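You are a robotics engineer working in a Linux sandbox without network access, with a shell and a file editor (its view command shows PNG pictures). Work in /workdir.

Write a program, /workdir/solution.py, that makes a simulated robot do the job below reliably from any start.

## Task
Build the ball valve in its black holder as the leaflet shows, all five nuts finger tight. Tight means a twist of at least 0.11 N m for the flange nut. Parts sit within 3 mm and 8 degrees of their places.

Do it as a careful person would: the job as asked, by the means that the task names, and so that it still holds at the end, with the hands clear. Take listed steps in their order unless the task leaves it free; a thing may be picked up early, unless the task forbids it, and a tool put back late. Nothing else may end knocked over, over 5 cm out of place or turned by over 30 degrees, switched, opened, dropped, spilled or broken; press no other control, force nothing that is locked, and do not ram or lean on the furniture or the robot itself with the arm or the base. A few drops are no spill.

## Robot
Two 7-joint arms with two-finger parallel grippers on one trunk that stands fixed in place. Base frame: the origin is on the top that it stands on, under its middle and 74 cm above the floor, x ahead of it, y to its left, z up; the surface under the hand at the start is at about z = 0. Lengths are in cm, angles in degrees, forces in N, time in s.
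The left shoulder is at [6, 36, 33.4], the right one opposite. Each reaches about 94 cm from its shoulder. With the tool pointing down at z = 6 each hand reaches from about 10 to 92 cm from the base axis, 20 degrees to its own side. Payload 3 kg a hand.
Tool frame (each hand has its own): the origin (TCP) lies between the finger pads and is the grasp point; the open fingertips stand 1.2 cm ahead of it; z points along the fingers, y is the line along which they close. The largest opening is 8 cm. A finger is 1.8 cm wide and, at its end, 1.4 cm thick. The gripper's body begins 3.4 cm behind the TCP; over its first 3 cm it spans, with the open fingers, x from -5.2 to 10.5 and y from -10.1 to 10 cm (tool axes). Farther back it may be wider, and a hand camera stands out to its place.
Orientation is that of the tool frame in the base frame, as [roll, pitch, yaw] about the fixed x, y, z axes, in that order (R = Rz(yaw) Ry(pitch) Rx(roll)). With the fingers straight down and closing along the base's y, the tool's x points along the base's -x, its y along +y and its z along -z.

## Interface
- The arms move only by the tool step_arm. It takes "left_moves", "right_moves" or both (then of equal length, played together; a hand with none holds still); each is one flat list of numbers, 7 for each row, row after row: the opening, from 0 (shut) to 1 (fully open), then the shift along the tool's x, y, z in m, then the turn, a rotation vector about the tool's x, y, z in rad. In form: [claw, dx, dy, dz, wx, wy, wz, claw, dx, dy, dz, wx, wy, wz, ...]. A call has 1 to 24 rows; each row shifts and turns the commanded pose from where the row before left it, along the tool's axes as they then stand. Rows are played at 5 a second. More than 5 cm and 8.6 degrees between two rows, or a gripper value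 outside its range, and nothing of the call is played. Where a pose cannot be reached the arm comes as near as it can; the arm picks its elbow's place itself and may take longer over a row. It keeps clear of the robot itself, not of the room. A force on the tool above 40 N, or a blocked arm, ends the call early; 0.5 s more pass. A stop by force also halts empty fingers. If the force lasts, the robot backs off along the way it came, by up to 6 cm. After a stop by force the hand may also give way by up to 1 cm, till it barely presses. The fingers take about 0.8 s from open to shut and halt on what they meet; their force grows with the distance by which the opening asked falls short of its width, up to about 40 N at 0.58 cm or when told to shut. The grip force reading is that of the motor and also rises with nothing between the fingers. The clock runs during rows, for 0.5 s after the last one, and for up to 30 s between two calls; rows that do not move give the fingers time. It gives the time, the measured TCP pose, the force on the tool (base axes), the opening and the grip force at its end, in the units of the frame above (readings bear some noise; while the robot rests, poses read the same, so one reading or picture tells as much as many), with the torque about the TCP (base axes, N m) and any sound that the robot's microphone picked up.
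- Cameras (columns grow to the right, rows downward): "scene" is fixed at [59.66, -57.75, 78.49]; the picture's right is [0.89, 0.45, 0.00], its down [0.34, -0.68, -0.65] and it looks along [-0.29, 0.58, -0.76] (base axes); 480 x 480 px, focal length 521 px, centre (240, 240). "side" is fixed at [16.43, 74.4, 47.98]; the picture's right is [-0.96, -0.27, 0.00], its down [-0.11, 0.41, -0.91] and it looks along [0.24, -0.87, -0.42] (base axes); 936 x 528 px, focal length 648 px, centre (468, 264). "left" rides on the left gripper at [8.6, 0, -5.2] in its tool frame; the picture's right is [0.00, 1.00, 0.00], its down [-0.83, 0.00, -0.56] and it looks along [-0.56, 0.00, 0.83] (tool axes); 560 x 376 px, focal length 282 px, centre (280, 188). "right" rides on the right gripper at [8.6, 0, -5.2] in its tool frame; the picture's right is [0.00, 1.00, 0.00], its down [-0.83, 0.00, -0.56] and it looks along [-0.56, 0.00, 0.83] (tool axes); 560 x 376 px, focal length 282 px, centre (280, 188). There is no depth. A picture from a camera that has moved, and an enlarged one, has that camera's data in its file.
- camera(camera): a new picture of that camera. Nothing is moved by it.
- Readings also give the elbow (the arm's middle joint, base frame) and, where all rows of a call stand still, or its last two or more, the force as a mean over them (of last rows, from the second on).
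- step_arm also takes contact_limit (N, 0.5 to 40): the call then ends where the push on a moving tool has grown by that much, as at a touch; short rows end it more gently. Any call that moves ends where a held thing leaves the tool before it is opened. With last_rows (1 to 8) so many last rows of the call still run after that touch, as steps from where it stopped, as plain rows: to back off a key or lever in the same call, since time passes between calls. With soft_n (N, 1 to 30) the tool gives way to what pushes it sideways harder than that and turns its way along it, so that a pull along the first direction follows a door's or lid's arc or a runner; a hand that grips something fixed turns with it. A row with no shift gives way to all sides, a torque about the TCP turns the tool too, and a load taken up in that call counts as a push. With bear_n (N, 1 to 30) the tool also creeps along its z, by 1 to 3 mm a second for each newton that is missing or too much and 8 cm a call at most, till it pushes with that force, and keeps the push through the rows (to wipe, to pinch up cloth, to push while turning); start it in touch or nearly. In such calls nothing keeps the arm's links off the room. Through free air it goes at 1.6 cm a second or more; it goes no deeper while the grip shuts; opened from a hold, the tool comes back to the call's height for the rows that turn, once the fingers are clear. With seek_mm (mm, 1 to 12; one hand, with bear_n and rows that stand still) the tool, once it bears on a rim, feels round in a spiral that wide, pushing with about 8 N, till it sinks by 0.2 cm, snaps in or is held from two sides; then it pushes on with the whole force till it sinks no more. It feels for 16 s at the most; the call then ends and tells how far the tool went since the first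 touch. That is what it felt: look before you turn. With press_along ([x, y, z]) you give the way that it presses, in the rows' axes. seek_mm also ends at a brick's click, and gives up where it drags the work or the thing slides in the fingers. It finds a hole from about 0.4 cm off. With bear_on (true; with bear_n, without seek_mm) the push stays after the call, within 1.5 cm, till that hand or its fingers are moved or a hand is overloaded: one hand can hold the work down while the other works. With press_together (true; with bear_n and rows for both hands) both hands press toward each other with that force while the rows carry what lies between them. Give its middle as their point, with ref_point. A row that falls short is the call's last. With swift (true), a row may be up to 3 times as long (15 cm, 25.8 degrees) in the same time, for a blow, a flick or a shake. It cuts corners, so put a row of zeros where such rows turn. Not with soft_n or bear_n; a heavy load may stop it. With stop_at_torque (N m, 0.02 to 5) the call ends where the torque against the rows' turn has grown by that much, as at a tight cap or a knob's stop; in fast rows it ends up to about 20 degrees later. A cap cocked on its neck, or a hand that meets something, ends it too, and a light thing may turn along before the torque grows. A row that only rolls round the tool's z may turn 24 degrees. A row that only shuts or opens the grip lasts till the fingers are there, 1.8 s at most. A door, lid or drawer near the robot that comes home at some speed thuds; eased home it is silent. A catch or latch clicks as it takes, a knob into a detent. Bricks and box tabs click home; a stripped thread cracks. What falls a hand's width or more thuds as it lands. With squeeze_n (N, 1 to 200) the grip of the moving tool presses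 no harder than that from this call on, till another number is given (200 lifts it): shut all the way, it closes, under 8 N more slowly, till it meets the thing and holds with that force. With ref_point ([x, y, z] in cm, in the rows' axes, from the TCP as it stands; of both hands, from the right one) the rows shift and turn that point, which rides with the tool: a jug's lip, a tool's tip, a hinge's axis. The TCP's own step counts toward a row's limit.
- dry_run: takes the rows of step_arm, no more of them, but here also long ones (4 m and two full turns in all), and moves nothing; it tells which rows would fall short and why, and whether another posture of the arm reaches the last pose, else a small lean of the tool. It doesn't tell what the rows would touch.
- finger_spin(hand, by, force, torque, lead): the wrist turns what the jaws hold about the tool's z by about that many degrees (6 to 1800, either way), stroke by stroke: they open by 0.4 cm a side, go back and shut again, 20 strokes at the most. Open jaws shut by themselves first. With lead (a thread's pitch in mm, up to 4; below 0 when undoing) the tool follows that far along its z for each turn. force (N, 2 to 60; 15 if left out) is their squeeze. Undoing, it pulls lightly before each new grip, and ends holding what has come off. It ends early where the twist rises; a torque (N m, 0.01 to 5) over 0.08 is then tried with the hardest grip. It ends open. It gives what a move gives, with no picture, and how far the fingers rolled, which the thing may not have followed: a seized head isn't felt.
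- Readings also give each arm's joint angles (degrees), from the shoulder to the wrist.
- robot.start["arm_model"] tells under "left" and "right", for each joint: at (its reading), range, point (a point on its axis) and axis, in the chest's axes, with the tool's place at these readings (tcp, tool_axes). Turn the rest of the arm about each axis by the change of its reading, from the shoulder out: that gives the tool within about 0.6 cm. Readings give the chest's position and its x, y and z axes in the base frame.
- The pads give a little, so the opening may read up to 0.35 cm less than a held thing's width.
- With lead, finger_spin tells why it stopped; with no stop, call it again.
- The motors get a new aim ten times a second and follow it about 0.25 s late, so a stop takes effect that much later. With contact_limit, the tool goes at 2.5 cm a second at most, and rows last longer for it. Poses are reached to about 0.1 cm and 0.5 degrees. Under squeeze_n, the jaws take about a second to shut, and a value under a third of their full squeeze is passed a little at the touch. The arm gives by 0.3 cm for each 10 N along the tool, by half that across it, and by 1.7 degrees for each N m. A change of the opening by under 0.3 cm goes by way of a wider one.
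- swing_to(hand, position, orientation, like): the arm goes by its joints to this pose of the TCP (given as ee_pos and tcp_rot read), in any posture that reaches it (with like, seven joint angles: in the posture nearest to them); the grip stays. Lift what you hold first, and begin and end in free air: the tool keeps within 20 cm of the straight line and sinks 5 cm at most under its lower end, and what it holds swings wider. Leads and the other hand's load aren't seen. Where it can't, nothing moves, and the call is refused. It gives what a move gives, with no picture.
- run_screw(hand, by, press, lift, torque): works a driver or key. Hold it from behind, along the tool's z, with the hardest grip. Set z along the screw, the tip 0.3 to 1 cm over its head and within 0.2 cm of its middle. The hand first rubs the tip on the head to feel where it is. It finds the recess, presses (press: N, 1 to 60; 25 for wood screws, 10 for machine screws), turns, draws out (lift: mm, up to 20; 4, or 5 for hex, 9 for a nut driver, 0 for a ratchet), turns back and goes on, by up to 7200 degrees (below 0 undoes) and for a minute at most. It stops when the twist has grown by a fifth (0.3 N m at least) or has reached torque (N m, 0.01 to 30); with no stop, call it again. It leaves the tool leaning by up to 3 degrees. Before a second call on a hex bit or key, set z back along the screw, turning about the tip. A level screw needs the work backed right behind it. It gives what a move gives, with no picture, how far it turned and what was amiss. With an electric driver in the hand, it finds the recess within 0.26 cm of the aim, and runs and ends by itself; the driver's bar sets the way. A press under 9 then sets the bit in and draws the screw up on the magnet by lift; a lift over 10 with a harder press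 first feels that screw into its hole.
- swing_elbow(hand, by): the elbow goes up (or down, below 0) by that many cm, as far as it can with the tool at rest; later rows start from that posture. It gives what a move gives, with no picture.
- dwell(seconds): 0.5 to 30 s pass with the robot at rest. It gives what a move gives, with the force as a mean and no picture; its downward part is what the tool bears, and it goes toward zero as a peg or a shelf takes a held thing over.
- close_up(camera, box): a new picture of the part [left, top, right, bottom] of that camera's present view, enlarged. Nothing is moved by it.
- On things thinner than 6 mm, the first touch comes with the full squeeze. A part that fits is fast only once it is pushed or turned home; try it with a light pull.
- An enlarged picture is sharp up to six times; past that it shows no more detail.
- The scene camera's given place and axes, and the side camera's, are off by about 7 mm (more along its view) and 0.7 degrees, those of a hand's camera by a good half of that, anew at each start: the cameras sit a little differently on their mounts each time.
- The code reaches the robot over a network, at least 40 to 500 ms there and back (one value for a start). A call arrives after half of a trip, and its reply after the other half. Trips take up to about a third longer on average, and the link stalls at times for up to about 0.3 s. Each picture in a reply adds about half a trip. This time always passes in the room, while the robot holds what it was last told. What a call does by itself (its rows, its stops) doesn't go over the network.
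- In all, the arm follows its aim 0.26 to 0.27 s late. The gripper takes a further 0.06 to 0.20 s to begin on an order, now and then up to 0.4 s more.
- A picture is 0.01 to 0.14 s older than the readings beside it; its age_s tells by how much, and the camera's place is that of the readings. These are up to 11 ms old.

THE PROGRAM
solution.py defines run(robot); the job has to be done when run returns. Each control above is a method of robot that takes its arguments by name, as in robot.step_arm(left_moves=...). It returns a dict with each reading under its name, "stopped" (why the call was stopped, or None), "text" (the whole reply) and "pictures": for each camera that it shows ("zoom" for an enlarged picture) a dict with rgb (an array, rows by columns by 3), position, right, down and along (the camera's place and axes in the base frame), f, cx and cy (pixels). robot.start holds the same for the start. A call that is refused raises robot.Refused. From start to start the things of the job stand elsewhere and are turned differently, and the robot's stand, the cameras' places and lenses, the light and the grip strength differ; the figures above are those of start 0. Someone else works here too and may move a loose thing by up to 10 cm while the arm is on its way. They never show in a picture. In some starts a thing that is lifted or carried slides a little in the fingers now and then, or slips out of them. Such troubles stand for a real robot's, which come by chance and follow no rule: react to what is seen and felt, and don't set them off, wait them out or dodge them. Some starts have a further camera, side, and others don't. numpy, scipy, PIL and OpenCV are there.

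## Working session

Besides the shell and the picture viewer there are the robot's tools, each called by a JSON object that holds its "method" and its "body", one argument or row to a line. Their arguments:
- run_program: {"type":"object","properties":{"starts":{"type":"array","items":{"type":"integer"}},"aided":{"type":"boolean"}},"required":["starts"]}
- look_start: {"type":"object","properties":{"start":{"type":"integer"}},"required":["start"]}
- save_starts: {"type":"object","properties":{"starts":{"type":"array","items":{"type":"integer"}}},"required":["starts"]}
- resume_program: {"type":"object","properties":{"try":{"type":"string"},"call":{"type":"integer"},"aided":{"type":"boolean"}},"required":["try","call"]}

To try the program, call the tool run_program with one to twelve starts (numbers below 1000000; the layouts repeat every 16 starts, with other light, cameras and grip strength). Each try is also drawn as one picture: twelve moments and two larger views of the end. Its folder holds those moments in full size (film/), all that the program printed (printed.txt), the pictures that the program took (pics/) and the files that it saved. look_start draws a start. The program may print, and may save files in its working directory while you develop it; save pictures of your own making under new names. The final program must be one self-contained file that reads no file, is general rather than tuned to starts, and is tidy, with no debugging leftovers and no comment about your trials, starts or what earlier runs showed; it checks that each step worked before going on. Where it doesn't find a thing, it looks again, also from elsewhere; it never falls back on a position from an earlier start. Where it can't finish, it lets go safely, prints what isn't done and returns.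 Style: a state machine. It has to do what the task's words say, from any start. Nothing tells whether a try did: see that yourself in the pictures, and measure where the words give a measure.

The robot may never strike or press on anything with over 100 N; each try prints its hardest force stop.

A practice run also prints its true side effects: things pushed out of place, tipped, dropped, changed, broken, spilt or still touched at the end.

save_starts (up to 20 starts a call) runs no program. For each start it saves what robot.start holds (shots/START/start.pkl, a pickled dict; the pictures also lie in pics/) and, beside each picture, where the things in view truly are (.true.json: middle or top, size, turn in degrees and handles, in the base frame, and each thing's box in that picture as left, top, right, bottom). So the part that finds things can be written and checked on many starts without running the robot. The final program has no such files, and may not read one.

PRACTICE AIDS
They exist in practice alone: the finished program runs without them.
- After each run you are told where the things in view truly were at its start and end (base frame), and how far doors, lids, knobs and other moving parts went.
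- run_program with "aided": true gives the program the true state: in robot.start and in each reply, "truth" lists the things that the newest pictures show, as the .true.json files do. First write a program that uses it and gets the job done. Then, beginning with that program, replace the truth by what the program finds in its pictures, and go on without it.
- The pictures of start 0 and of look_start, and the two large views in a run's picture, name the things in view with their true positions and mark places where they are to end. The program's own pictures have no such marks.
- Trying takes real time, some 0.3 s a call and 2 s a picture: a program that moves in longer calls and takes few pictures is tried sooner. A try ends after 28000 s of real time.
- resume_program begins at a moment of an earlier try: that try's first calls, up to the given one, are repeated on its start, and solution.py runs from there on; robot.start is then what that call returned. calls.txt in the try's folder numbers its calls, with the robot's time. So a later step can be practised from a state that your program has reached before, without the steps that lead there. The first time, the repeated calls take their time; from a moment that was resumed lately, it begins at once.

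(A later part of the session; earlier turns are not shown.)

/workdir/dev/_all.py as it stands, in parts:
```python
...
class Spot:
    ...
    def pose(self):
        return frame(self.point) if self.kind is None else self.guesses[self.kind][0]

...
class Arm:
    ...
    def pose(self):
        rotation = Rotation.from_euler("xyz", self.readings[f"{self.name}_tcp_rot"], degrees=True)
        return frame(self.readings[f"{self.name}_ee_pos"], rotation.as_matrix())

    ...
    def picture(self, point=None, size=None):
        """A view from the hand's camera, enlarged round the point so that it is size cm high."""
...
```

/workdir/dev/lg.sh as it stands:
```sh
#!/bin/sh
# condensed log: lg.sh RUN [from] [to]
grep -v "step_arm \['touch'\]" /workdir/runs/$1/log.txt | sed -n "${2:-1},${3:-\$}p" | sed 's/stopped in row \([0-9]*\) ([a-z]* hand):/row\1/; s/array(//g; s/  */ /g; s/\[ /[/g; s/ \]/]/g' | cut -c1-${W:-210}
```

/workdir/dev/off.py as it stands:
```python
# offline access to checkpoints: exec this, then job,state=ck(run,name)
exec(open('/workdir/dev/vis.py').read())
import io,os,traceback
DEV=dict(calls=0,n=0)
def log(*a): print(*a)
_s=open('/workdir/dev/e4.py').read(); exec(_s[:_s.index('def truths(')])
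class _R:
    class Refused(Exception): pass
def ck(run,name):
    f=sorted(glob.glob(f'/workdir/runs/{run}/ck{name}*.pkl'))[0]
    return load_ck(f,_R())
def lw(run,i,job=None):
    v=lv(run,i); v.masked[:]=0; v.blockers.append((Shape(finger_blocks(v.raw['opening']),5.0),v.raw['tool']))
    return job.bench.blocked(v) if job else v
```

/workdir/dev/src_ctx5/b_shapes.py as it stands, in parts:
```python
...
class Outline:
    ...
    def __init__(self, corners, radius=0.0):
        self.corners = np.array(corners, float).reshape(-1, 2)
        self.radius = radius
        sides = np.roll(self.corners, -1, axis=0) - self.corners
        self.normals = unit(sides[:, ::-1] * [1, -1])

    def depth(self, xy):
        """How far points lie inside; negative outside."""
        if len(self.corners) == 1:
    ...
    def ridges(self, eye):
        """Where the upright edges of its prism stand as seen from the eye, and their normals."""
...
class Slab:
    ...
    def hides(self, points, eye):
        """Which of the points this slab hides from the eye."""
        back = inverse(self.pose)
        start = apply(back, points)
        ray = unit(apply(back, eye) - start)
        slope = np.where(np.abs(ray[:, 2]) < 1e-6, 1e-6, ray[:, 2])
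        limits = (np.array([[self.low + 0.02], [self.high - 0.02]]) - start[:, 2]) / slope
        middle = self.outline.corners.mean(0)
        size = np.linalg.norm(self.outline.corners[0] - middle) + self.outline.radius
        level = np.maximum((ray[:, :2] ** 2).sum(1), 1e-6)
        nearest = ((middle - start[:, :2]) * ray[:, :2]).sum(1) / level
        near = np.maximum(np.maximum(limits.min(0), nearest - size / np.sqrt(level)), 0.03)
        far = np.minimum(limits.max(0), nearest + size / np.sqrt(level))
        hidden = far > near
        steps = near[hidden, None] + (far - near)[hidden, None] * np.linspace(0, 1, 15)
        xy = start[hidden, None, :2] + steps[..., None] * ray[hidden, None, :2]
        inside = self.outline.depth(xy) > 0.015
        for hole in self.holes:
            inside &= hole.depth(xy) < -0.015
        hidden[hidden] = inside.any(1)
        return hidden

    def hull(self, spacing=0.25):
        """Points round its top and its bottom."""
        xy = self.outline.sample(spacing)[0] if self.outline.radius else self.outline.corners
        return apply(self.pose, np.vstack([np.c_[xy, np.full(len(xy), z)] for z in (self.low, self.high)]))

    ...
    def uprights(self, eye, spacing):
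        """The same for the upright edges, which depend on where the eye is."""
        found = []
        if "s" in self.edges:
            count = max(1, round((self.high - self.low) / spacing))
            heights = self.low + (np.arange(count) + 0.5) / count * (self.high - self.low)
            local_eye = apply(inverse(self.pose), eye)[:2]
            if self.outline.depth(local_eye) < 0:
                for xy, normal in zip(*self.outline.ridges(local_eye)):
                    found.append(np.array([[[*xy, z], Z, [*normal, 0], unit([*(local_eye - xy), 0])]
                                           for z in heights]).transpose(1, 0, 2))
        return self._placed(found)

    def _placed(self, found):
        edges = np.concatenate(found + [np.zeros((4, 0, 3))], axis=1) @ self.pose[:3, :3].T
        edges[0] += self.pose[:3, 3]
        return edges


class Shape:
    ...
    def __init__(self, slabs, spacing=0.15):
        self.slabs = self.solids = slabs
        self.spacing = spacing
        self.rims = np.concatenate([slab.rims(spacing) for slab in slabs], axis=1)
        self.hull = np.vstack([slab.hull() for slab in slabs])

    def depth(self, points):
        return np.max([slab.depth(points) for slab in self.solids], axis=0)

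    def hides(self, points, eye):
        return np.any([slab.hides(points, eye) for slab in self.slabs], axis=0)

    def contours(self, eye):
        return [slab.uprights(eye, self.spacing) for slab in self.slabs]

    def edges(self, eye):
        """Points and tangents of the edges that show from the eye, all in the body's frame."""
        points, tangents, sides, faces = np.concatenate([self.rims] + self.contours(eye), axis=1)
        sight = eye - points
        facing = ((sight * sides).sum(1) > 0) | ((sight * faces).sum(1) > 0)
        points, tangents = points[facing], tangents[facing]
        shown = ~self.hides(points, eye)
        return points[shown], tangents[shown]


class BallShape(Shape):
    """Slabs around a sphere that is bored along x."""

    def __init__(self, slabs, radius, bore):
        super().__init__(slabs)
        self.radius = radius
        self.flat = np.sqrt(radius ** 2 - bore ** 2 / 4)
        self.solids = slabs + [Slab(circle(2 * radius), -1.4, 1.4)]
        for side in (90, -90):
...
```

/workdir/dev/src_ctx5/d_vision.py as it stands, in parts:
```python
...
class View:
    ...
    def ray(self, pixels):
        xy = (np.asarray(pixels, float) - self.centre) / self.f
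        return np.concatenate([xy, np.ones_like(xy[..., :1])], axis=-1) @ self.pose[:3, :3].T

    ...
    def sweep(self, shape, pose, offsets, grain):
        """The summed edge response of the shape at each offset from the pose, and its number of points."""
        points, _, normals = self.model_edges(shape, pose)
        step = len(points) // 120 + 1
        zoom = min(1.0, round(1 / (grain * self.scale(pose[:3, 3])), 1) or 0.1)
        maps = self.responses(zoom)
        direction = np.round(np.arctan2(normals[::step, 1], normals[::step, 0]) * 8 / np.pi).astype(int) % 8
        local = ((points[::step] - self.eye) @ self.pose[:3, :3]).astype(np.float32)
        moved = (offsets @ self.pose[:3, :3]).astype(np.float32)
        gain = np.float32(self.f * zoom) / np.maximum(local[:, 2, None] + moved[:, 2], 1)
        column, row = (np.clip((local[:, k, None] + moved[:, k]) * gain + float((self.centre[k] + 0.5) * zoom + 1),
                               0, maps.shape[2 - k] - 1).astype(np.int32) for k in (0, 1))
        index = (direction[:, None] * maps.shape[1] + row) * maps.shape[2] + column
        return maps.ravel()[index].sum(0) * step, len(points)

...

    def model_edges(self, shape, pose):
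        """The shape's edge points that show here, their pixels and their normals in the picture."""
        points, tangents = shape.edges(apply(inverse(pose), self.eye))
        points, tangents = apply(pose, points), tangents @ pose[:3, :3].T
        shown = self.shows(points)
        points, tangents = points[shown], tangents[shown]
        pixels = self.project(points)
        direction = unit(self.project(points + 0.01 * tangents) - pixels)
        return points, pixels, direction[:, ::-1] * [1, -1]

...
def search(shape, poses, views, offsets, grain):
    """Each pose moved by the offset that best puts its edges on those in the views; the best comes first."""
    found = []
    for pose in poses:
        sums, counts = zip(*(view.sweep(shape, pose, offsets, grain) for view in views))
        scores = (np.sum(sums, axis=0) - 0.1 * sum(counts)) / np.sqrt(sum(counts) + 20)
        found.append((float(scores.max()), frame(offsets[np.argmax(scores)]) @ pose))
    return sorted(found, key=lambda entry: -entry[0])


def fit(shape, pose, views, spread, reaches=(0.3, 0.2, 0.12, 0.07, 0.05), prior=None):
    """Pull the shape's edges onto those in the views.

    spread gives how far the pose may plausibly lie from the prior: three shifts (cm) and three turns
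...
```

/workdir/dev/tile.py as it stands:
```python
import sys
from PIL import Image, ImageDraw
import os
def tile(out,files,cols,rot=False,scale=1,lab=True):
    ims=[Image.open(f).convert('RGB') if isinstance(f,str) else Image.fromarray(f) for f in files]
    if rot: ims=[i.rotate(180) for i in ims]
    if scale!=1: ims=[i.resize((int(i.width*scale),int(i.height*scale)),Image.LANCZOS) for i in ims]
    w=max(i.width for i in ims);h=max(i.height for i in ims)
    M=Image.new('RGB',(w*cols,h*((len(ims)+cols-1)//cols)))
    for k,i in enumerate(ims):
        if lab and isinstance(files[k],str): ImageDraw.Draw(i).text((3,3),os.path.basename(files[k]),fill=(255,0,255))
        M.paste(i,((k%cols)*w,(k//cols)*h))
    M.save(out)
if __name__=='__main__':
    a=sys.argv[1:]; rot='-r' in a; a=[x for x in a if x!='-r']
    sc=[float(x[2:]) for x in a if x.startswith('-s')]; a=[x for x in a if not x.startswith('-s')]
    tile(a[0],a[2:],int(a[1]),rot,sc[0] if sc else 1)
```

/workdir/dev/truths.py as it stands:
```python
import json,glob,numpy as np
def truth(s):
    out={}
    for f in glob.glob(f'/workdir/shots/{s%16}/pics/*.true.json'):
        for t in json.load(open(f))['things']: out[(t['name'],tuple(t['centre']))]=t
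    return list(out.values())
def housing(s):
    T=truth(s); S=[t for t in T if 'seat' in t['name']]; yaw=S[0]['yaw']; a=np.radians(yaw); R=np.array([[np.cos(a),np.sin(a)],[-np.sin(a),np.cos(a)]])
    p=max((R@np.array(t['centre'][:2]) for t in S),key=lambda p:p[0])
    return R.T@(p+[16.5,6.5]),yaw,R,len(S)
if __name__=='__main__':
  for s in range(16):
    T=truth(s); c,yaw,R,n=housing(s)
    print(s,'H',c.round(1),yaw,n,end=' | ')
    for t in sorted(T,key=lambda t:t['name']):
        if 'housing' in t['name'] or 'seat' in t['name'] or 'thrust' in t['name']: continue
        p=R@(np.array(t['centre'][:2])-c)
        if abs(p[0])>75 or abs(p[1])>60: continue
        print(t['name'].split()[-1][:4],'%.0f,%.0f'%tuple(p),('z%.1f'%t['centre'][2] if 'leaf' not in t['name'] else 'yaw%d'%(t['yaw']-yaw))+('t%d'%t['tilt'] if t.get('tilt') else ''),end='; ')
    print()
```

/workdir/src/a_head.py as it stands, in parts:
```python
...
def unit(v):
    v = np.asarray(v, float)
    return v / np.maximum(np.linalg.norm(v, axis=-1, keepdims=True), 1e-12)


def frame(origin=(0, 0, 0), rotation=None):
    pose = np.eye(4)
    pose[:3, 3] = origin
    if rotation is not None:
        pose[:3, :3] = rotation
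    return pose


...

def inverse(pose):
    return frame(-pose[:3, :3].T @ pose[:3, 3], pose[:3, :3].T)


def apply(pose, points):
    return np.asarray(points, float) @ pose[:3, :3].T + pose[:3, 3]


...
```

```bash
cd /workdir && cp -r src dev/src_ctx7 && export OMP_NUM_THREADS=1 && python3 - <<'E'
from dev.sub import sub
sub('src/a_head.py','''    return v / np.maximum(np.linalg.norm(v, axis=-1, keepdims=True), 1e-12)
''','''    return v / np.sqrt((v * v).sum(-1, keepdims=True) + 1e-24)
''')
sub('src/a_head.py','''def inverse(pose):
    return frame(-pose[:3, :3].T @ pose[:3, 3], pose[:3, :3].T)
''','''def inverse(pose):
    return np.linalg.inv(pose)
''') if 0 else None
f='src/b_shapes.py'
sub(f,'''        self.normals = unit(sides[:, ::-1] * [1, -1])
''','''        self.normals = unit(sides[:, ::-1] * [1, -1])
        self.middle = self.corners.mean(0)
        self.size = np.linalg.norm(self.corners[0] - self.middle) + radius
''')
sub(f,'''        middle = self.outline.corners.mean(0)
        size = np.linalg.norm(self.outline.corners[0] - middle) + self.outline.radius
        level = np.maximum((ray[:, :2] ** 2).sum(1), 1e-6)
        nearest = ((middle - start[:, :2]) * ray[:, :2]).sum(1) / level
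        near = np.maximum(np.maximum(limits.min(0), nearest - size / np.sqrt(level)), 0.03)
        far = np.minimum(limits.max(0), nearest + size / np.sqrt(level))
        hidden = far > near
        steps = near[hidden, None] + (far - near)[hidden, None] * np.linspace(0, 1, 15)
''','''        level = np.maximum((ray[:, :2] ** 2).sum(1), 1e-6)
        nearest = ((self.outline.middle - start[:, :2]) * ray[:, :2]).sum(1) / level
        across = self.outline.size / np.sqrt(level)
        near = np.maximum(np.maximum(np.minimum(*limits), nearest - across), 0.03)
        far = np.minimum(np.maximum(*limits), nearest + across)
        hidden = far > near
        steps = near[hidden, None] + (far - near)[hidden, None] * (np.arange(15) / 14)
''')
sub(f,'''        found = []
        if "s" in self.edges:
            count = max(1, round((self.high - self.low) / spacing))
            heights = self.low + (np.arange(count) + 0.5) / count * (self.high - self.low)
            local_eye = apply(inverse(self.pose), eye)[:2]
            if self.outline.depth(local_eye) < 0:
                for xy, normal in zip(*self.outline.ridges(local_eye)):
                    found.append(np.array([[[*xy, z], Z, [*normal, 0], unit([*(local_eye - xy), 0])]
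                                           for z in heights]).transpose(1, 0, 2))
        return self._placed(found)
''','''        eye = apply(inverse(self.pose), eye)[:2]
        if self.outline.depth(eye) >= 0:
            return self._placed([])
        xy, normals = self.outline.ridges(eye)
        count = max(1, round((self.high - self.low) / spacing))
        edges = np.zeros((4, count, len(xy), 3))
        edges[0, ..., :2], edges[1], edges[2, ..., :2], edges[3, ..., :2] = xy, Z, normals, unit(eye - xy)
        edges[0, ..., 2] = self.low + (np.arange(count)[:, None] + 0.5) / count * (self.high - self.low)
        return self._placed([edges.reshape(4, -1, 3)])
''')
sub(f,'''        self.hull = np.vstack([slab.hull() for slab in slabs])

    def depth''','''        self.hull = np.vstack([slab.hull() for slab in slabs])
        self.middles = np.array([apply(slab.pose, [*slab.outline.middle, (slab.low + slab.high) / 2]) for slab in slabs])
        self.sizes = np.array([np.hypot(slab.outline.size, (slab.high - slab.low) / 2) for slab in slabs])
        self._sketches = {}

    def depth''')
sub(f,'''        return np.any([slab.hides(points, eye) for slab in self.slabs], axis=0)

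    def contours(self, eye):
        return [slab.uprights(eye, self.spacing) for slab in self.slabs]
''','''        hidden = np.zeros(len(points), bool)
        rays, toward = unit(points - eye), self.middles - eye
        misses = (toward * toward).sum(1) - np.maximum(rays @ toward.T, 0).max(0, initial=0) ** 2
        for k in np.flatnonzero(misses < self.sizes ** 2):
            hidden |= self.slabs[k].hides(points, eye)
        return hidden

    def contours(self, eye):
        return [slab.uprights(eye, self.spacing) for slab in self.slabs if "s" in slab.edges]
''')
sub(f,'''        return points[shown], tangents[shown]


class BallShape''','''        return points[shown], tangents[shown]

    def sketch(self, eye):
        """Nearly the same for a distant eye, but remembered."""
        key = tuple(np.round(12 * unit(eye)))
        if key not in self._sketches:
            self._sketches[key] = np.array(self.edges(35 * unit(key)), np.float32)
        return self._sketches[key]


class BallShape''')
f='src/d_vision.py'
sub(f,'''        points, _, normals = self.model_edges(shape, pose)
        step = len(points) // 120 + 1''','''        points, _, normals = self.model_edges(shape, pose, rough=True)
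        step = len(points) // 120 + 1''')
sub(f,'''    def model_edges(self, shape, pose):
        """The shape's edge points that show here, their pixels and their normals in the picture."""
        points, tangents = shape.edges(apply(inverse(pose), self.eye))
''','''    def model_edges(self, shape, pose, rough=False):
        """The shape's edge points that show here, their pixels and their normals in the picture."""
        eye = apply(inverse(pose), self.eye)
        points, tangents = shape.sketch(eye) if rough and np.linalg.norm(eye) > 25 else shape.edges(eye)
''')
E
python3 dev/surv.py p 3 2>&1 | cut -c1-130 | head -36
```

```text
3 39s 34 spots 17 | nut t0 #5 0.84/0.84
Tue Dec 22 15:59:55 2026    /tmp/prof

         8808179 function calls (8798292 primitive calls) in 39.329 seconds

   Ordered by: cumulative time
   List reduced from 439 to 28 due to restriction <28>

   ncalls  tottime  percall  cumtime  percall filename:lineno(function)
        1    0.000    0.000   39.329   39.329 {built-in method builtins.exec}
        1    0.004    0.004   39.329   39.329 <string>:1(<module>)
        1    0.000    0.000   39.325   39.325 /workdir/dev/surv.py:20(one)
        1    0.001    0.001   39.046   39.046 /workdir/dev/_all.py:1458(survey)
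        1    0.001    0.001   38.987   38.987 /workdir/dev/_all.py:895(find_spots)
       60    0.008    0.000   38.080    0.635 /workdir/dev/_all.py:891(guess)
      160    0.034    0.000   38.072    0.238 /workdir/dev/_all.py:736(locate)
      160    0.248    0.002   24.036    0.150 /workdir/dev/_all.py:631(search)
    20721    0.217    0.000   23.431    0.001 /workdir/dev/_all.py:635(<genexpr>)
    13528    9.941    0.001   23.214    0.002 /workdir/dev/_all.py:570(sweep)
      160    0.005    0.000   13.630    0.085 /workdir/dev/_all.py:757(best_fit)
    21624    0.657    0.000   12.079    0.001 /workdir/dev/_all.py:593(model_edges)
      726    0.200    0.000   10.685    0.015 /workdir/dev/_all.py:641(fit)
    40584    5.109    0.000    6.900    0.000 /workdir/dev/_all.py:580(<genexpr>)
    10069    0.423    0.000    6.713    0.001 /workdir/dev/_all.py:270(edges)
    37264    0.671    0.000    5.251    0.000 /workdir/dev/_all.py:259(hides)
    19684    1.630    0.000    3.536    0.000 /workdir/dev/_all.py:186(hides)
    27195    0.896    0.000    3.254    0.000 /workdir/dev/_all.py:521(shows)
   462826    2.978    0.000    2.978    0.000 {method 'reduce' of 'numpy.ufunc' objects}
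56799/46932    0.032    0.000    2.968    0.000 {built-in method builtins.max}
      886    0.001    0.000    2.938    0.003 /workdir/dev/_all.py:760(<genexpr>)
      726    0.005    0.000    2.937    0.004 /workdir/dev/_all.py:763(merit)
     8006    0.764    0.000    2.566    0.000 /workdir/dev/_all.py:604(match)
   291044    0.175    0.000    2.318    0.000 {method 'sum' of 'numpy.ndarray' objects}
    13528    0.158    0.000    1.938    0.000 /workdir/dev/_all.py:279(sketch)
      726    0.046    0.000    1.613    0.002 /workdir/dev/_all.py:679(support)
```

```bash
cd /workdir && export OMP_NUM_THREADS=1 && (python3 dev/surv.py 1 2 3 5 6 7 > /tmp/s1.txt 2>&1 & python3 dev/surv.py 8 10 11 12 13 14 > /tmp/s2.txt 2>&1; wait; cat /tmp/s1.txt /tmp/s2.txt); grep -h -o "rss [0-9]*" runs/019_start8/log.txt | uniq | head -20 | tr '\n' ' '; cat dev/vis.py | head -70
```

```text
1 42s 34 spots 17 | nut t101 #5 0.78/0.78
2 51s 41 spots 15 | 
3 42s 34 spots 17 | nut t0 #5 0.84/0.84
5 26s 31 spots 16 | steel t0 #2 0.67/0.67 | nut t101 #10 0.66/0.66 | nut t101 #9 0.67/0.67
6 37s 34 spots 15 | 
7 43s 37 spots 17 | 
8 44s 35 spots 18 | 
10 48s 39 spots 15 | 
11 48s 37 spots 16 | ball t99 #0 0.64/0.59
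12 43s 35 spots 16 | ball t0 #0 0.60/0.60
13 46s 39 spots 17 | 
14 35s 32 spots 16 | 
rss 103 rss 311 rss 365 rss 379 import sys,pickle,glob,os,time
_src=''.join(open(f).read() for f in sorted(glob.glob('/workdir/src/*.py')))
open('/workdir/dev/_all.py','w').write(_src)
exec(compile(_src,'/workdir/dev/_all.py','exec'))
sys.path.insert(0,'/workdir/dev')
from tile import tile
np.set_printoptions(precision=3,suppress=True,linewidth=170)
def load(f,mount=None):
    p=pickle.load(open(f,'rb')); v=View(p,mount); v.raw=p; v.name=f; return v
def draw(v,items,k=1,crop=None):
    im=cv2.resize(v.rgb,None,fx=k,fy=k,interpolation=cv2.INTER_CUBIC)
    for sh,T in items:
        P,px,n=v.model_edges(sh,T)
        for q in px: cv2.circle(im,tuple(np.round(((q+.5)*k-.5)*8).astype(int)),6,(255,0,255),-1,cv2.LINE_AA,3)
    return im
from scipy.spatial import cKDTree
def dimfit(mk,d,T,views,spread,reaches=(.4,.3,.2,.12,.08,.06,.05,.04,.04),fixed=(),sd=.1):
    d=dict(d); names=[k for k in d if k not in fixed]; d0=dict(d)
    T=fit(mk(d),T,views,spread,(.5,.4,.3,.2)); 
    for reach in reaches:
        sh=mk(d); S2={k:mk({**d,k:d[k]+1e-6}) for k in names}; rows=[]
        for v in views:
            P,px,n=v.model_edges(sh,T); lim=max(2.5,reach*v.scale(T[:3,3])); off,ww=v.match(px,n,lim); S=v.sensitivity(P,n)
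            j=np.zeros((len(P),len(names))); eye=apply(inverse(T),v.eye)
            A=np.concatenate([sh.rims]+sh.contours(eye),1)[0]; idx=cKDTree(A).query(apply(inverse(T),P))[1]
            for k,nm in enumerate(names):
                Bq=np.concatenate([S2[nm].rims]+S2[nm].contours(eye),1)[0]
                if len(Bq)==len(A): j[:,k]=(((Bq-A)[idx]/1e-6)@T[:3,:3].T*S).sum(1)
            rows.append(np.c_[np.c_[S,np.cross(P-T[:3,3],S),j,off]/lim,ww])
        r=np.vstack(rows); sc=np.r_[spread[:3],np.radians(spread[3:]),[sd]*len(names)]
        x=robust_solve(r[:,:-2]*sc,r[:,-2],r[:,-1],r[:,-2])*sc
        T=nudged(T,x[:6])
        for k,nm in enumerate(names): d[nm]+=x[6+k]
    print(" pose",T[:3,3],T[:3,2],round(yaw_of(T),1),round(tilt_of(T),1),'sup %.2f'%support(mk(d),T,views),{k:round(float(x),3) for k,x in d.items()})
    return d,T
def lv(run,i):
    p=pickle.load(open(f'/workdir/runs/{run}/v{i:03d}.pkl','rb')); R=p['reported']
    v=View(dict(rgb=p['rgb'],f=p['f'],cx=p['centre'][0]+.5,cy=p['centre'][1]+.5,position=R[:3,3],right=R[:3,0],down=R[:3,1],along=R[:3,2])); v.pose=p['pose']; v.raw=p; v.id=i
    v.mask(finger_blocks(p['opening']),v.reported@inverse(CAMERA)); return v
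RUNS={s:f'014_start{s}' for s in (1,2,3,4,5,6,7,10,11,12,14,15)}; RUNS.update({0:'013_start0',13:'013_start13'})
NAME={'valve seat':'seat','valve ball':'ball','bonnet gasket':'gasket','valve bonnet':'bonnet','flange nut':'nut','valve lever':'lever'}
def bench(s):
    B=pickle.load(open(f'/workdir/runs/{RUNS[s]}/bench.pkl','rb')); V=[lv(RUNS[s],i) for i in B['ids']]
    for v,m in zip(V,B['masks']): v.masked=m
    B['views']=V; B['parts']=[(NAME.get(t['name'],t['name']),np.array(t['centre']),t) for t in B['truth'] if NAME.get(t['name'],t['name']) in [k.name for k in KINDS]]
    return B
```

```bash
cd /workdir && cat dev/e6.py; W=230 sh dev/lg.sh 020_start1 | head -60
```

```text
def run(robot):
    spy=Spy(robot)
    try:
        job,state=load_ck('/workdir/runs/019_start1/ck0459_screw.pkl',spy); JOB[0]=job; b=job.bench
        O=spin_options(b,job.placed,job.goal(0))
        b.arms[0].readings.update({k:v for k,v in robot.start.items() if k!='pictures'})
        reach=min(O,key=lambda o:abs(wrap(yaw_of(o.tool@DOWN)-130))); arm=reach.arm; arm.aim=arm.pose; arm.claw=2.1
        p=Spanner(b,reach,job.goal(0)@turn(Z,12)); p.measure()
        def level(): p.nut=frame(reach.part[:3,3],turn(Z,yaw_of(p.nut))[:3,:3])
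        def trial(limit,extra=0,step=2.5,n=12,back=3,up=0):
            level(); roll=wrap(yaw_of(p.tool(0)@inverse(reach.grip.tool))-yaw_of(p.nut)+extra+15,60)-15-back
            arm.home_in(shift(z=up)@p.tool(roll)); y0=yaw_of(arm.pose@DOWN); arm.claw=0
            rows=arm.pause(2)+arm.rolls(step,0)*n
            st=arm.play(rows,stop_at_torque=limit); T=[arm.torque]; o=arm.opening; F=arm.readings[arm.name+'_contact_force']; G=arm.readings[arm.name+'_grasp_force']
            y1=yaw_of(arm.pose@DOWN)
            for _ in range(3): arm.play(arm.pause()); T.append(arm.torque)
            log('TRIAL',limit,'extra',extra,'step',step,'roll %.0f rolled %.1f open %.2f'%(roll,y0-y1,o),'T',T,'F',F,'G',G,'stop' if st else '-')
            arm.set_opening(2.1); p.measure()
        for limit in (.11,.13,.15,.17,.19): trial(limit)
        trial(.17,step=5,n=6); trial(.17,step=1.2,n=20)
        for limit in (.15,.19,.23,.3): trial(limit,30)
        for limit in (.15,.17,.19): trial(limit)
        level(); arm.home_in(p.tool(wrap(yaw_of(p.tool(0)@inverse(reach.grip.tool))-yaw_of(p.nut)+15,60)-18))
        r=spy.finger_spin(hand=arm.name,by=25,force=60,torque=.16,lead=1.25); log(r['text'][:600].replace('\n',' | '))
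    except Exception: log(traceback.format_exc()); builtins.print('CRASH see log')
[460 0s] nut v95 [3.53 1.89 8.11] yaw 12.0 tilt 0.1 h 0.13 | nut [3.5 1.9 8.] y-77 t0 
[462 1161s] ! step_arm ['row10 the torque grew by the amount asked; the commanded pose is now the measured one']
[465 1164s] TRIAL 0.11 extra 0 step 2.5 roll -35 rolled 18.6 open 1.23 T [-0.09, 0.0, -0.01, -0.03] F [-0.3, 0.0, 0.2] G 20.7 stop
[467 1165s] nut v96 [3.53 1.88 8.13] yaw 56.5 tilt 0.2 h 0.15 | nut [3.5 1.9 8.] y-91 t0 
[469 1169s] ! step_arm ['row5 the torque grew by the amount asked; the commanded pose is now the measured one']
[472 1171s] TRIAL 0.13 extra 0 step 2.5 roll -20 rolled 5.2 open 1.25 T [-0.06, -0.01, -0.01, 0.0] F [0.1, 0.5, 0.2] G 20.9 stop
[474 1173s] nut v97 [3.5 1.89 8.14] yaw 56.0 tilt 0.1 h 0.16 | nut [3.5 1.9 8.] y-93 t0 
[476 1176s] ! step_arm ['row6 the torque grew by the amount asked; the commanded pose is now the measured one']
[479 1179s] TRIAL 0.15 extra 0 step 2.5 roll -19 rolled 7.4 open 1.27 T [-0.03, 0.0, 0.0, -0.02] F [1.1, 0.0, -0.4] G 21.6 stop
[481 1181s] nut v98 [3.5 1.9 8.1] yaw 53.8 tilt 0.1 h 0.12 | nut [3.5 1.9 8.] y-96 t0 
[483 1184s] ! step_arm ['row6 the torque grew by the amount asked; the commanded pose is now the measured one']
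[486 1187s] TRIAL 0.17 extra 0 step 2.5 roll -17 rolled 7.6 open 1.25 T [0.03, 0.0, 0.01, 0.04] F [-0.3, -0.9, -0.3] G 21.5 stop
[488 1188s] nut v99 [3.5 1.91 8.1] yaw 51.5 tilt 0.1 h 0.12 | nut [3.5 1.9 8.] y-98 t0 
[490 1193s] ! step_arm ['row7 the torque grew by the amount asked; the commanded pose is now the measured one']
[493 1195s] TRIAL 0.19 extra 0 step 2.5 roll -14 rolled 10.4 open 1.26 T [0.09, 0.11, 0.07, 0.05] F [-1.8, -1.1, -0.7] G 20.4 stop
[495 1197s] nut v100 [3.53 1.86 8.12] yaw 48.4 tilt 0.2 h 0.14 | nut [3.5 1.9 8.] y-101 t0 
[497 1200s] ! step_arm ['row5 the torque grew by the amount asked; the commanded pose is now the measured one']
[500 1203s] TRIAL 0.17 extra 0 step 5 roll -11 rolled 6.8 open 1.27 T [0.07, 0.06, 0.06, 0.02] F [0.0, -0.6, 0.7] G 21.4 stop
[502 1204s] nut v101 [3.52 1.88 8.09] yaw 47.2 tilt 0.1 h 0.11 | nut [3.5 1.9 8.] y-102 t0 
[504 1209s] ! step_arm ['row7 the torque grew by the amount asked; the commanded pose is now the measured one']
[507 1212s] TRIAL 0.17 extra 0 step 1.2 roll -10 rolled 5.2 open 1.25 T [0.04, 0.0, 0.02, 0.04] F [-0.2, -1.0, 0.7] G 20.9 stop
[509 1213s] nut v102 [3.5 1.9 8.1] yaw 47.3 tilt 0.2 h 0.12 | nut [3.5 1.9 8.] y-102 t0 
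[514 1222s] TRIAL 0.15 extra 30 step 2.5 roll -40 rolled 30.3 open 1.26 T [-0.03, -0.03, -0.07, -0.05] F [-0.8, -1.2, 3.0] G 20.5 -
[516 1224s] nut v103 [3.56 1.84 8.13] yaw 44.6 tilt 0.1 h 0.15 | nut [3.5 1.9 8.] y-102 t0 
[521 1232s] TRIAL 0.19 extra 30 step 2.5 roll -38 rolled 30.2 open 1.26 T [0.08, 0.0, 0.01, 0.0] F [-3.7, -3.6, 3.4] G 20.4 -
[523 1234s] nut v104 [3.49 1.9 8.12] yaw 47.1 tilt 0.3 h 0.14 | nut [3.5 1.9 8.] y-101 t0 
[528 1243s] TRIAL 0.23 extra 30 step 2.5 roll -40 rolled 30.1 open 1.27 T [-0.02, -0.02, -0.03, -0.01] F [-2.8, -3.0, -0.2] G 21.0 -
[530 1244s] nut v105 [3.5 1.89 8.1] yaw 47.4 tilt 0.2 h 0.12 | nut [3.5 1.9 8.] y-101 t0 
[535 1253s] TRIAL 0.3 extra 30 step 2.5 roll -40 rolled 30.2 open 1.26 T [-0.05, -0.02, -0.04, -0.06] F [-3.5, -5.6, 0.5] G 21.0 -
[537 1255s] nut v106 [3.5 1.89 8.11] yaw 48.0 tilt 0.1 h 0.13 | nut [3.5 1.9 8.] y-101 t0 
[539 1258s] ! step_arm ['row6 the torque grew by the amount asked; the commanded pose is now the measured one']
[542 1261s] TRIAL 0.15 extra 0 step 2.5 roll -11 rolled 5.2 open 1.28 T [-0.03, 0.01, 0.01, 0.0] F [-0.1, -0.2, -0.5] G 20.8 stop
[544 1262s] nut v107 [3.51 1.88 8.11] yaw 107.3 tilt 0.2 h 0.13 | nut [3.5 1.9 8.] y-101 t0 
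[546 1266s] ! step_arm ['row6 the torque grew by the amount asked; the commanded pose is now the measured one']
[549 1268s] TRIAL 0.17 extra 0 step 2.5 roll -10 rolled 6.9 open 1.28 T [0.08, 0.05, 0.05, 0.1] F [0.1, -0.1, 0.2] G 21.2 stop
[551 1270s] nut v108 [3.53 1.86 8.11] yaw 101.7 tilt 0.1 h 0.13 | nut [3.5 1.9 8.] y-102 t0 
[553 1273s] ! step_arm ['row5 the torque grew by the amount asked; the commanded pose is now the measured one']
[556 1276s] TRIAL 0.19 extra 0 step 2.5 roll -5 rolled 1.6 open 1.28 T [0.02, 0.05, 0.11, 0.04] F [-0.2, -0.1, 0.2] G 20.8 stop
[558 1277s] nut v109 [3.51 1.89 8.16] yaw 107.0 tilt 0.2 h 0.18 | nut [3.5 1.9 8.] y-102 t0 
[560 1291s] ! finger_spin ['fingers rolled: 2.0', 'strokes: 2', 'stopped: the twist at the wrist rose to the torque asked for']
[560 1291s] time: 1291.2 | left_ee_pos: [-20.95, 70.5, 73.09] | left_tcp_rot: [-180.0, 0.1, -52.2] | left_contact_force: [-0.4, 0.3, 0.2] | left_mean force: [-0.05, -0.13, -0.04] | left_wrist_torque: [-0.05, -0.01, -0.01] | left_o
```

```bash
cd /workdir && n=$(W=200 sh dev/lg.sh 019_start1 | grep -n "SCREW" | head -1 | cut -d: -f1); W=170 sh dev/lg.sh 019_start1 $((n-14)) $((n+34)); echo; W=170 sh dev/lg.sh 017_start4 | grep -E "spin|nut v|SCREW|tight" | head -40
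```

```text
[430 964s] FIND nut cpu 256 real 2088 rss 360
[437 986s] examine nut True [88, 89] [-6.23 -15.35 0.59] yaw 130.7 tilt 0.0 {'nut': 1.22} | nut [-6.2 -15.3 0.6] y-81 t0
[437 986s] PICK nut cpu 265 real 2116 rss 360
[440 1004s] approach 6 #0 right cost 0.9 lean 0 yaw 161 lift 0.00 w 1.30
[445 1011s] gripped 1.26 refit [-0.02 -0.02 -0.01] err [0.06 0.11 -0.02] F [-0.1, -0.2, 0.0]
[448 1014s] held v91 same [-0.06 0. 1.02] open 1.26 | [0. 0. 1.]
[448 1014s] CARRY nut cpu 266 real 2139 rss 360
[451 1022s] held v92 same [-0.06 0. 1.02] open 1.26 | [-0. -0. 1.1]
[451 1022s] INSERT nut cpu 267 real 2151 rss 360
[454 1029s] in h 0.80 off [-0.03 -0.03] F [-1.4, 0.5, -0.5] T [-0.07, -0.01, 0.04]
[454 1029s] in h 0.80 off [-0.03 -0.03] F [-1.4, 0.5, -0.5] T [-0.07, -0.01, 0.04]
[455 1031s] CHECK nut cpu 267 real 2162 rss 360
[459 1034s] stem [93, 94] top [0.04 -0.01 13.15] yaw 0.3 | ball [0.1 -0. 7.4] y0 t0
[459 1034s] placed [93, 94] [3.52 1.93 8.88] yaw 0.3 tilt 2.1 h 0.90 merit 1.12 | nut [3.5 1.9 8.8] y-90 t0
[459 1034s] SCREW nut cpu 268 real 2167 rss 360
[463 1041s] approach 2 #0 right cost 1.5 lean 0 yaw 130 lift 0.90 w 1.30
[467 1046s] nut v95 [3.56 1.91 8.9] yaw 58.0 tilt 1.9 h 0.92 | nut [3.5 1.9 8.8] y-90 t0 
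[470 1064s] spin (60.0, 1.1) False
[471 1064s] nut v96 [3.54 1.92 8.78] yaw 81.6 tilt 1.8 h 0.80 | nut [3.5 1.9 8.7] y-69 t0 
[474 1081s] spin (60.0, 1.1) False
[475 1081s] nut v97 [3.59 1.9 8.62] yaw 78.9 tilt 1.9 h 0.64 | nut [3.5 1.9 8.6] y-70 t0 
[478 1099s] spin (60.0, 1.1) False
[479 1099s] nut v98 [3.57 1.91 8.53] yaw 71.5 tilt 2.0 h 0.55 | nut [3.5 1.9 8.4] y-79 t0 
[482 1118s] spin (60.0, 1.1) False
[483 1118s] nut v99 [3.55 1.92 8.39] yaw 71.0 tilt 2.1 h 0.41 | nut [3.5 1.9 8.3] y-79 t0 
[486 1135s] spin (60.0, 1.1) False
[487 1135s] nut v100 [3.55 1.92 8.3] yaw 71.6 tilt 2.1 h 0.32 | nut [3.5 1.9 8.2] y-79 t0 
[491 1154s] spin (60.0, 1.1) True
[492 1154s] nut v101 [3.55 1.92 8.15] yaw 132.0 tilt 2.1 h 0.17 | nut [3.5 1.9 8.] y-77 t0 
[513 1181s] tighten 0.107 need 0.170 turned 48 210/10 128/40 128/60 128/30 128/130 129/190 124/130 132/60 135/80
[514 1181s] nut v102 [3.57 1.86 8.15] yaw 165.5 tilt 2.2 h 0.17 | nut [3.5 1.9 8.] y-103 t0 
[537 1208s] tighten 0.086 need 0.170 turned 73 207/10 128/180 132/170 136/130 136/80 138/70
[538 1208s] nut v103 [3.56 1.88 8.16] yaw 165.5 tilt 2.3 h 0.18 | nut [3.5 1.9 8.] y-104 t0 
[551 1226s] tighten 0.114 need 0.170 turned 96 210/-10 127/110 126/120 132/130 135/70 139/90
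[552 1226s] nut v104 [3.56 1.89 8.21] yaw 164.2 tilt 2.3 h 0.23 | nut [3.5 1.9 8.] y-105 t0 
[564 1242s] tighten 0.110 need 0.170 turned 114 208/20 123/140 127/110 131/110 134/110
[565 1242s] nut v105 [3.56 1.89 8.16] yaw -136.6 tilt 2.4 h 0.18 | nut [3.5 1.9 8.] y-105 t0 
[586 1267s] tighten 0.098 need 0.170 turned 127 215/10 124/180 124/190 134/180
[587 1267s] nut v106 [3.55 1.91 8.15] yaw -77.7 tilt 2.5 h 0.17 | nut [3.5 1.9 8.] y-107 t0 
[604 1289s] tighten 0.105 need 0.170 turned 148 210/-10 127/170 126/130 135/100 139/110
[605 1289s] nut v107 [3.57 1.86 8.15] yaw -79.7 tilt 2.6 h 0.17 | nut [3.5 1.9 8.] y-108 t0 
[634 1323s] tighten 0.107 need 0.170 turned 172 207/30 129/150 129/190 135/170 137/110 136/120 141/90
[635 1323s] nut v108 [3.58 1.85 8.16] yaw -80.3 tilt 2.5 h 0.18 | nut [3.5 1.9 8.] y-109 t0 
[647 1338s] tighten 0.088 need 0.170 turned 192 208/0 124/80 126/140 132/80 137/90
[648 1338s] nut v109 [3.57 1.89 8.16] yaw -79.9 tilt 2.4 h 0.18 | nut [3.5 1.9 8.] y-109 t0 
[659 1352s] tighten 0.095 need 0.170 turned 209 213/30 128/130 129/40 137/110
[660 1352s] nut v110 [3.59 1.83 8.16] yaw -81.8 tilt 2.6 h 0.18 | nut [3.5 1.9 8.] y-110 t0 
[671 1366s] tighten 0.115 need 0.170 turned 221 217/10 123/120 123/170 132/100
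[672 1366s] nut v111 [3.57 1.87 8.19] yaw -81.3 tilt 2.6 h 0.21 | nut [3.5 1.9 8.] y-110 t0 

[312 519s] SCREW nut cpu 186 real 596
[323 548s] nut v97 [3.47 1.89 8.65] yaw 4.1 tilt 3.4 h 0.67 merit 1.31 | nut [3.5 1.9 8.7] y152 t0
[329 567s] nut v98 [3.45 1.91 8.54] yaw 3.4 tilt 3.2 h 0.56 merit 1.34 | nut [3.5 1.9 8.5] y153 t0
[335 585s] nut v99 [3.46 1.91 8.36] yaw 3.6 tilt 3.0 h 0.38 merit 1.32 | nut [3.5 1.9 8.4] y154 t0
[341 603s] nut v100 [3.48 1.9 8.26] yaw 60.2 tilt 2.7 h 0.28 merit 1.34 | nut [3.5 1.9 8.3] y151 t0
[347 621s] nut v101 [3.46 1.92 8.09] yaw 61.5 tilt 2.9 h 0.11 merit 1.12 | nut [3.5 1.9 8.2] y151 t0
[352 634s] tighten -31.9 0.0 1.28
[353 635s] tighten -33.7 0.01 1.28
[354 636s] tighten -35.6 0.06 1.28
[355 638s] tighten -37.5 0.01 1.28
[356 639s] tighten -39.7 0.03 1.28
[357 641s] tighten -41.7 -0.02 1.28
[358 642s] tighten -43.6 0.03 1.28
[359 643s] tighten -45.7 0.02 1.28
[360 645s] tighten -47.5 0.01 1.28
[361 646s] tighten -49.7 0.03 1.28
[362 648s] tighten -51.7 -0.03 1.28
[363 649s] tighten -53.7 -0.01 1.28
[364 650s] tighten -55.5 0.02 1.28
[365 652s] tighten -57.5 0.04 1.28
[366 653s] tighten -59.8 -0.01 1.28
[368 655s] nut v102 [3.47 1.9 8.05] yaw 91.1 tilt 2.5 h 0.07 merit 1.32 | nut [3.5 1.9 8.1] y-58 t0
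[374 669s] tighten -37.5 0.07 1.28
[375 671s] tighten -39.5 0.08 1.28
[376 672s] tighten -41.5 0.1 1.28
[377 673s] tighten -43.7 0.14 1.28
[378 675s] tighten -45.4 0.13 1.28
[379 676s] tighten -47.4 0.17 1.28
[380 678s] tighten -49.5 0.18 1.28
[381 679s] tighten -51.3 0.29 1.28
[384 681s] nut v103 [3.49 1.89 8.02] yaw 101.6 tilt 2.3 h 0.04 merit 1.34 | nut [3.5 1.8 8.] y132 t0
[419 737s] SCREW nut cpu 199 real 869
[430 763s] nut v112 [-3.54 -1.91 8.71] yaw 5.9 tilt 0.8 h 0.73 merit 1.36 | nut [-3.5 -1.9 8.7] y34 t0
[436 781s] nut v113 [-3.52 -1.93 8.57] yaw 61.8 tilt 0.9 h 0.59 merit 1.35 | nut [-3.5 -1.9 8.5] y31 t0
[442 799s] nut v114 [-3.48 -1.97 8.46] yaw 64.7 tilt 0.8 h 0.48 merit 1.37 | nut [-3.5 -1.9 8.4] y34 t0
[448 816s] nut v115 [-3.52 -1.95 8.32] yaw 124.0 tilt 0.4 h 0.34 merit 1.40 | nut [-3.5 -1.9 8.3] y34 t0
[454 834s] nut v116 [-3.51 -1.97 8.21] yaw 145.3 tilt 0.3 h 0.23 merit 1.38 | nut [-3.5 -1.9 8.2] y55 t0
[460 852s] nut v117 [-3.51 -1.97 8.1] yaw 145.2 tilt 0.5 h 0.12 merit 1.29 | nut [-3.5 -1.9 8.1] y55 t0
[465 861s] tighten 144.1 0.06 1.24
[466 862s] tighten 142.1 0.07 1.24
```

```bash
cd /workdir && n=$(W=200 sh dev/lg.sh 019_start1 | grep -n "FIND bonnet" | head -1 | cut -d: -f1); W=330 sh dev/lg.sh 019_start1 $n $((n+75)) | cut -c1-300 | grep -v " stem \| held "
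```

```text
[276 584s] FIND bonnet cpu 207 real 1665 rss 360
[285 611s] examine bonnet True [71, 72, 73] [35.84 -11.91 1.57] yaw 92.3 tilt 9.8 {'bonnet': 1.09} | bonnet [35.9 -12. 2.3] y-87 t9
[285 611s] PICK bonnet cpu 218 real 1695 rss 360
[287 624s] ! dry_run ["left hand would fall short: row 1 (row 1: the arm would meet the robot's body; short by 8.2 cm and 0.0 degrees; no clear posture reaches the last pose from here; it does with the tool turned by [-14.0, -4.0, -2.0] degrees about the base axes)"]
[295 641s] approach 6 #2 left cost 1.2 lean 3 yaw 168 lift 0.00 w 2.80
[300 648s] gripped 2.80 refit [-0. -0.01 0.01] err [-0.11 -0.06 -0.08] F [-0.2, 0.8, 1.1]
[303 651s] CARRY bonnet cpu 222 real 1734 rss 360
[305 658s] PRINT bonnet: its place cannot be reached
[305 658s] RECOVER bonnet cpu 222 real 1743 rss 360
[305 658s] PUT_DOWN bonnet cpu 222 real 1743 rss 360
[313 679s] FIND bonnet cpu 222 real 1771 rss 360
[314 681s] ! step_arm ['left hand out of reach, approached as far as the arm can: row 7 (row 7: the arm is stretched; short by 2.7 cm and 0.0 degrees)']
[315 682s] ! step_arm ['left hand out of reach, approached as far as the arm can: row 1 (row 1: the arm is stretched; short by 1.1 cm and 0.0 degrees)']
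[321 697s] examine bonnet True [76, 77] [47.49 -0.04 0.74] yaw 112.4 tilt 0.0 {'bonnet': 1.16} | bonnet [47.5 -0. 1.6] y-67 t0
[321 697s] PICK bonnet cpu 227 real 1795 rss 360
[327 733s] approach 6 #0 left cost 1.5 lean 0 yaw -8 lift 0.00 w 2.80
[332 742s] gripped 2.76 refit [0. -0. 0.02] err [-0.08 0.16 0.02] F [-0.7, 0.4, 0.5]
[335 744s] CARRY bonnet cpu 234 real 1842 rss 360
[338 753s] INSERT bonnet cpu 235 real 1852 rss 360
[343 768s] NOT IN h 1.98 off [0.12 0.] F [-0.4, 0.2, -3.0] T [0.01, 0.03, -0.03]
[351 790s] in h 0.05 off [0.02 -0.05] F [0.5, 0.7, -3.3] T [-0.01, -0.06, 0.0]
[351 790s] in h 0.05 off [0.02 -0.05] F [0.5, 0.7, -3.3] T [-0.01, -0.06, 0.0]
[352 792s] CHECK bonnet cpu 237 real 1915 rss 360
[356 795s] placed [84, 85] [0.03 0.07 7.31] yaw 0.0 tilt 0.7 h 0.01 merit 1.16 | bonnet [0.1 0.1 8.1] y0 t0
[356 795s] TICK_OFF bonnet cpu 237 real 1921 rss 360
[356 795s] FIND nut cpu 238 real 1922 rss 360
[366 814s] examine nut True [86, 87] [39.99 -18.94 0.61] yaw 102.4 tilt 0.0 {'nut': 1.24} | nut [40. -19. 0.6] y71 t0
[366 814s] PICK nut cpu 250 real 1966 rss 360
[368 846s] ! dry_run ["left hand would fall short: row 1 (row 1: the arm would meet the robot's body; short by 8.8 cm and 0.0 degrees; no clear posture reaches the last pose from here; it does with the tool turned by [-25.0, 16.0, 4.0] degrees about the base axes)"]
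[370 849s] ! dry_run ["left hand would fall short: row 1 (row 1: the arm would meet the robot's body; short by 14.2 cm and 0.0 degrees; another posture of the arm reaches the last pose)"]
[374 857s] ! dry_run ["left hand would fall short: row 1 (row 1: the arm would meet the robot's body; short by 3.9 cm and 0.0 degrees; no clear posture reaches the last pose from here; it does with the tool turned by [-10.0, 9.0, 7.0] degrees about the base axes)"]
[380 868s] ! dry_run ["left hand would fall short: row 1 (row 1: the arm would meet the robot's body; short by 4.0 cm and 0.0 degrees; no clear posture reaches the last pose from here; it does with the tool turned by [-13.0, 2.0, 7.0] degrees about the base axes)"]
[380 868s] approach 6 None
[384 879s] ! dry_run ["left hand would fall short: row 1 (row 1: the arm would meet the robot's body; short by 8.8 cm and 0.0 degrees; no clear posture reaches the last pose from here; it does with the tool turned by [-25.0, 16.0, 4.0] degrees about the base axes)"]
[386 881s] ! dry_run ["left hand would fall short: row 1 (row 1: the arm would meet the robot's body; short by 14.2 cm and 0.0 degrees; another posture of the arm reaches the last pose)"]
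[390 889s] ! dry_run ["left hand would fall short: row 1 (row 1: the arm would meet the robot's body; short by 3.9 cm and 0.0 degrees; no clear posture reaches the last pose from here; it does with the tool turned by [-10.0, 9.0, 7.0] degrees about the base axes)"]
[394 897s] ! dry_run ["left hand would fall short: row 1 (row 1: the arm would meet the robot's body; short by 4.0 cm and 0.0 degrees; no clear posture reaches the last pose from here; it does with the tool turned by [-13.0, 2.0, 7.0] degrees about the base axes)"]
[398 904s] approach 6 None
[400 908s] ! dry_run ["left hand would fall short: row 1 (row 1: the arm would meet the robot's body; short by 8.8 cm and 0.0 degrees; no clear posture reaches the last pose from here; it does with the tool turned by [-25.0, 16.0, 4.0] degrees about the base axes)"]
[402 910s] ! dry_run ["left hand would fall short: row 1 (row 1: the arm would meet the robot's body; short by 14.2 cm and 0.0 degrees; another posture of the arm reaches the last pose)"]
[406 918s] ! dry_run ["left hand would fall short: row 1 (row 1: the arm would meet the robot's body; short by 3.9 cm and 0.0 degrees; no clear posture reaches the last pose from here; it does with the tool turned by [-10.0, 9.0, 7.0] degrees about the base axes)"]
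[412 928s] ! dry_run ["left hand would fall short: row 1 (row 1: the arm would meet the robot's body; short by 4.0 cm and 0.0 degrees; no clear posture reaches the last pose from here; it does with the tool turned by [-13.0, 2.0, 7.0] degrees about the base axes)"]
[412 928s] approach 6 None
[416 938s] ! dry_run ["left hand would fall short: row 1 (row 1: the arm would meet the robot's body; short by 8.8 cm and 0.0 degrees; no clear posture reaches the last pose from here; it does with the tool turned by [-25.0, 16.0, 4.0] degrees about the base axes)"]
[418 941s] ! dry_run ["left hand would fall short: row 1 (row 1: the arm would meet the robot's body; short by 14.2 cm and 0.0 degrees; another posture of the arm reaches the last pose)"]
[422 949s] ! dry_run ["left hand would fall short: row 1 (row 1: the arm would meet the robot's body; short by 3.9 cm and 0.0 degrees; no clear posture reaches the last pose from here; it does with the tool turned by [-10.0, 9.0, 7.0] degrees about the base axes)"]
[426 957s] ! dry_run ["left hand would fall short: row 1 (row 1: the arm would meet the robot's body; short by 4.0 cm and 0.0 degrees; no clear posture reaches the last pose from here; it does with the tool turned by [-13.0, 2.0, 7.0] degrees about the base axes)"]
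[430 964s] approach 6 None
[430 964s] PRINT nut: it cannot be reached
[430 964s] RECOVER nut cpu 256 real 2088 rss 360
[430 964s] FIND nut cpu 256 real 2088 rss 360
[437 986s] examine nut True [88, 89] [-6.23 -15.35 0.59] yaw 130.7 tilt 0.0 {'nut': 1.22} | nut [-6.2 -15.3 0.6] y-81 t0
[437 986s] PICK nut cpu 265 real 2116 rss 360
[440 1004s] approach 6 #0 right cost 0.9 lean 0 yaw 161 lift 0.00 w 1.30
[445 1011s] gripped 1.26 refit [-0.02 -0.02 -0.01] err [0.06 0.11 -0.02] F [-0.1, -0.2, 0.0]
[448 1014s] CARRY nut cpu 266 real 2139 rss 360
[451 1022s] INSERT nut cpu 267 real 2151 rss 360
[454 1029s] in h 0.80 off [-0.03 -0.03] F [-1.4, 0.5, -0.5] T [-0.07, -0.01, 0.04]
[454 1029s] in h 0.80 off [-0.03 -0.03] F [-1.4, 0.5, -0.5] T [-0.07, -0.01, 0.04]
[455 1031s] CHECK nut cpu 267 real 2162 rss 360
[459 1034s] placed [93, 94] [3.52 1.93 8.88] yaw 0.3 tilt 2.1 h 0.90 merit 1.12 | nut [3.5 1.9 8.8] y-90 t0
[459 1034s] SCREW nut cpu 268 real 2167 rss 360
[463 1041s] approach 2 #0 right cost 1.5 lean 0 yaw 130 lift 0.90 w 1.30
[467 1046s] nut v95 [3.56 1.91 8.9] yaw 58.0 tilt 1.9 h 0.92 | nut [3.5 1.9 8.8] y-90 t0 
[470 1064s] spin (60.0, 1.1) False
[471 1064s] nut v96 [3.54 1.92 8.78] yaw 81.6 tilt 1.8 h 0.80 | nut [3.5 1.9 8.7] y-69 t0 
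```

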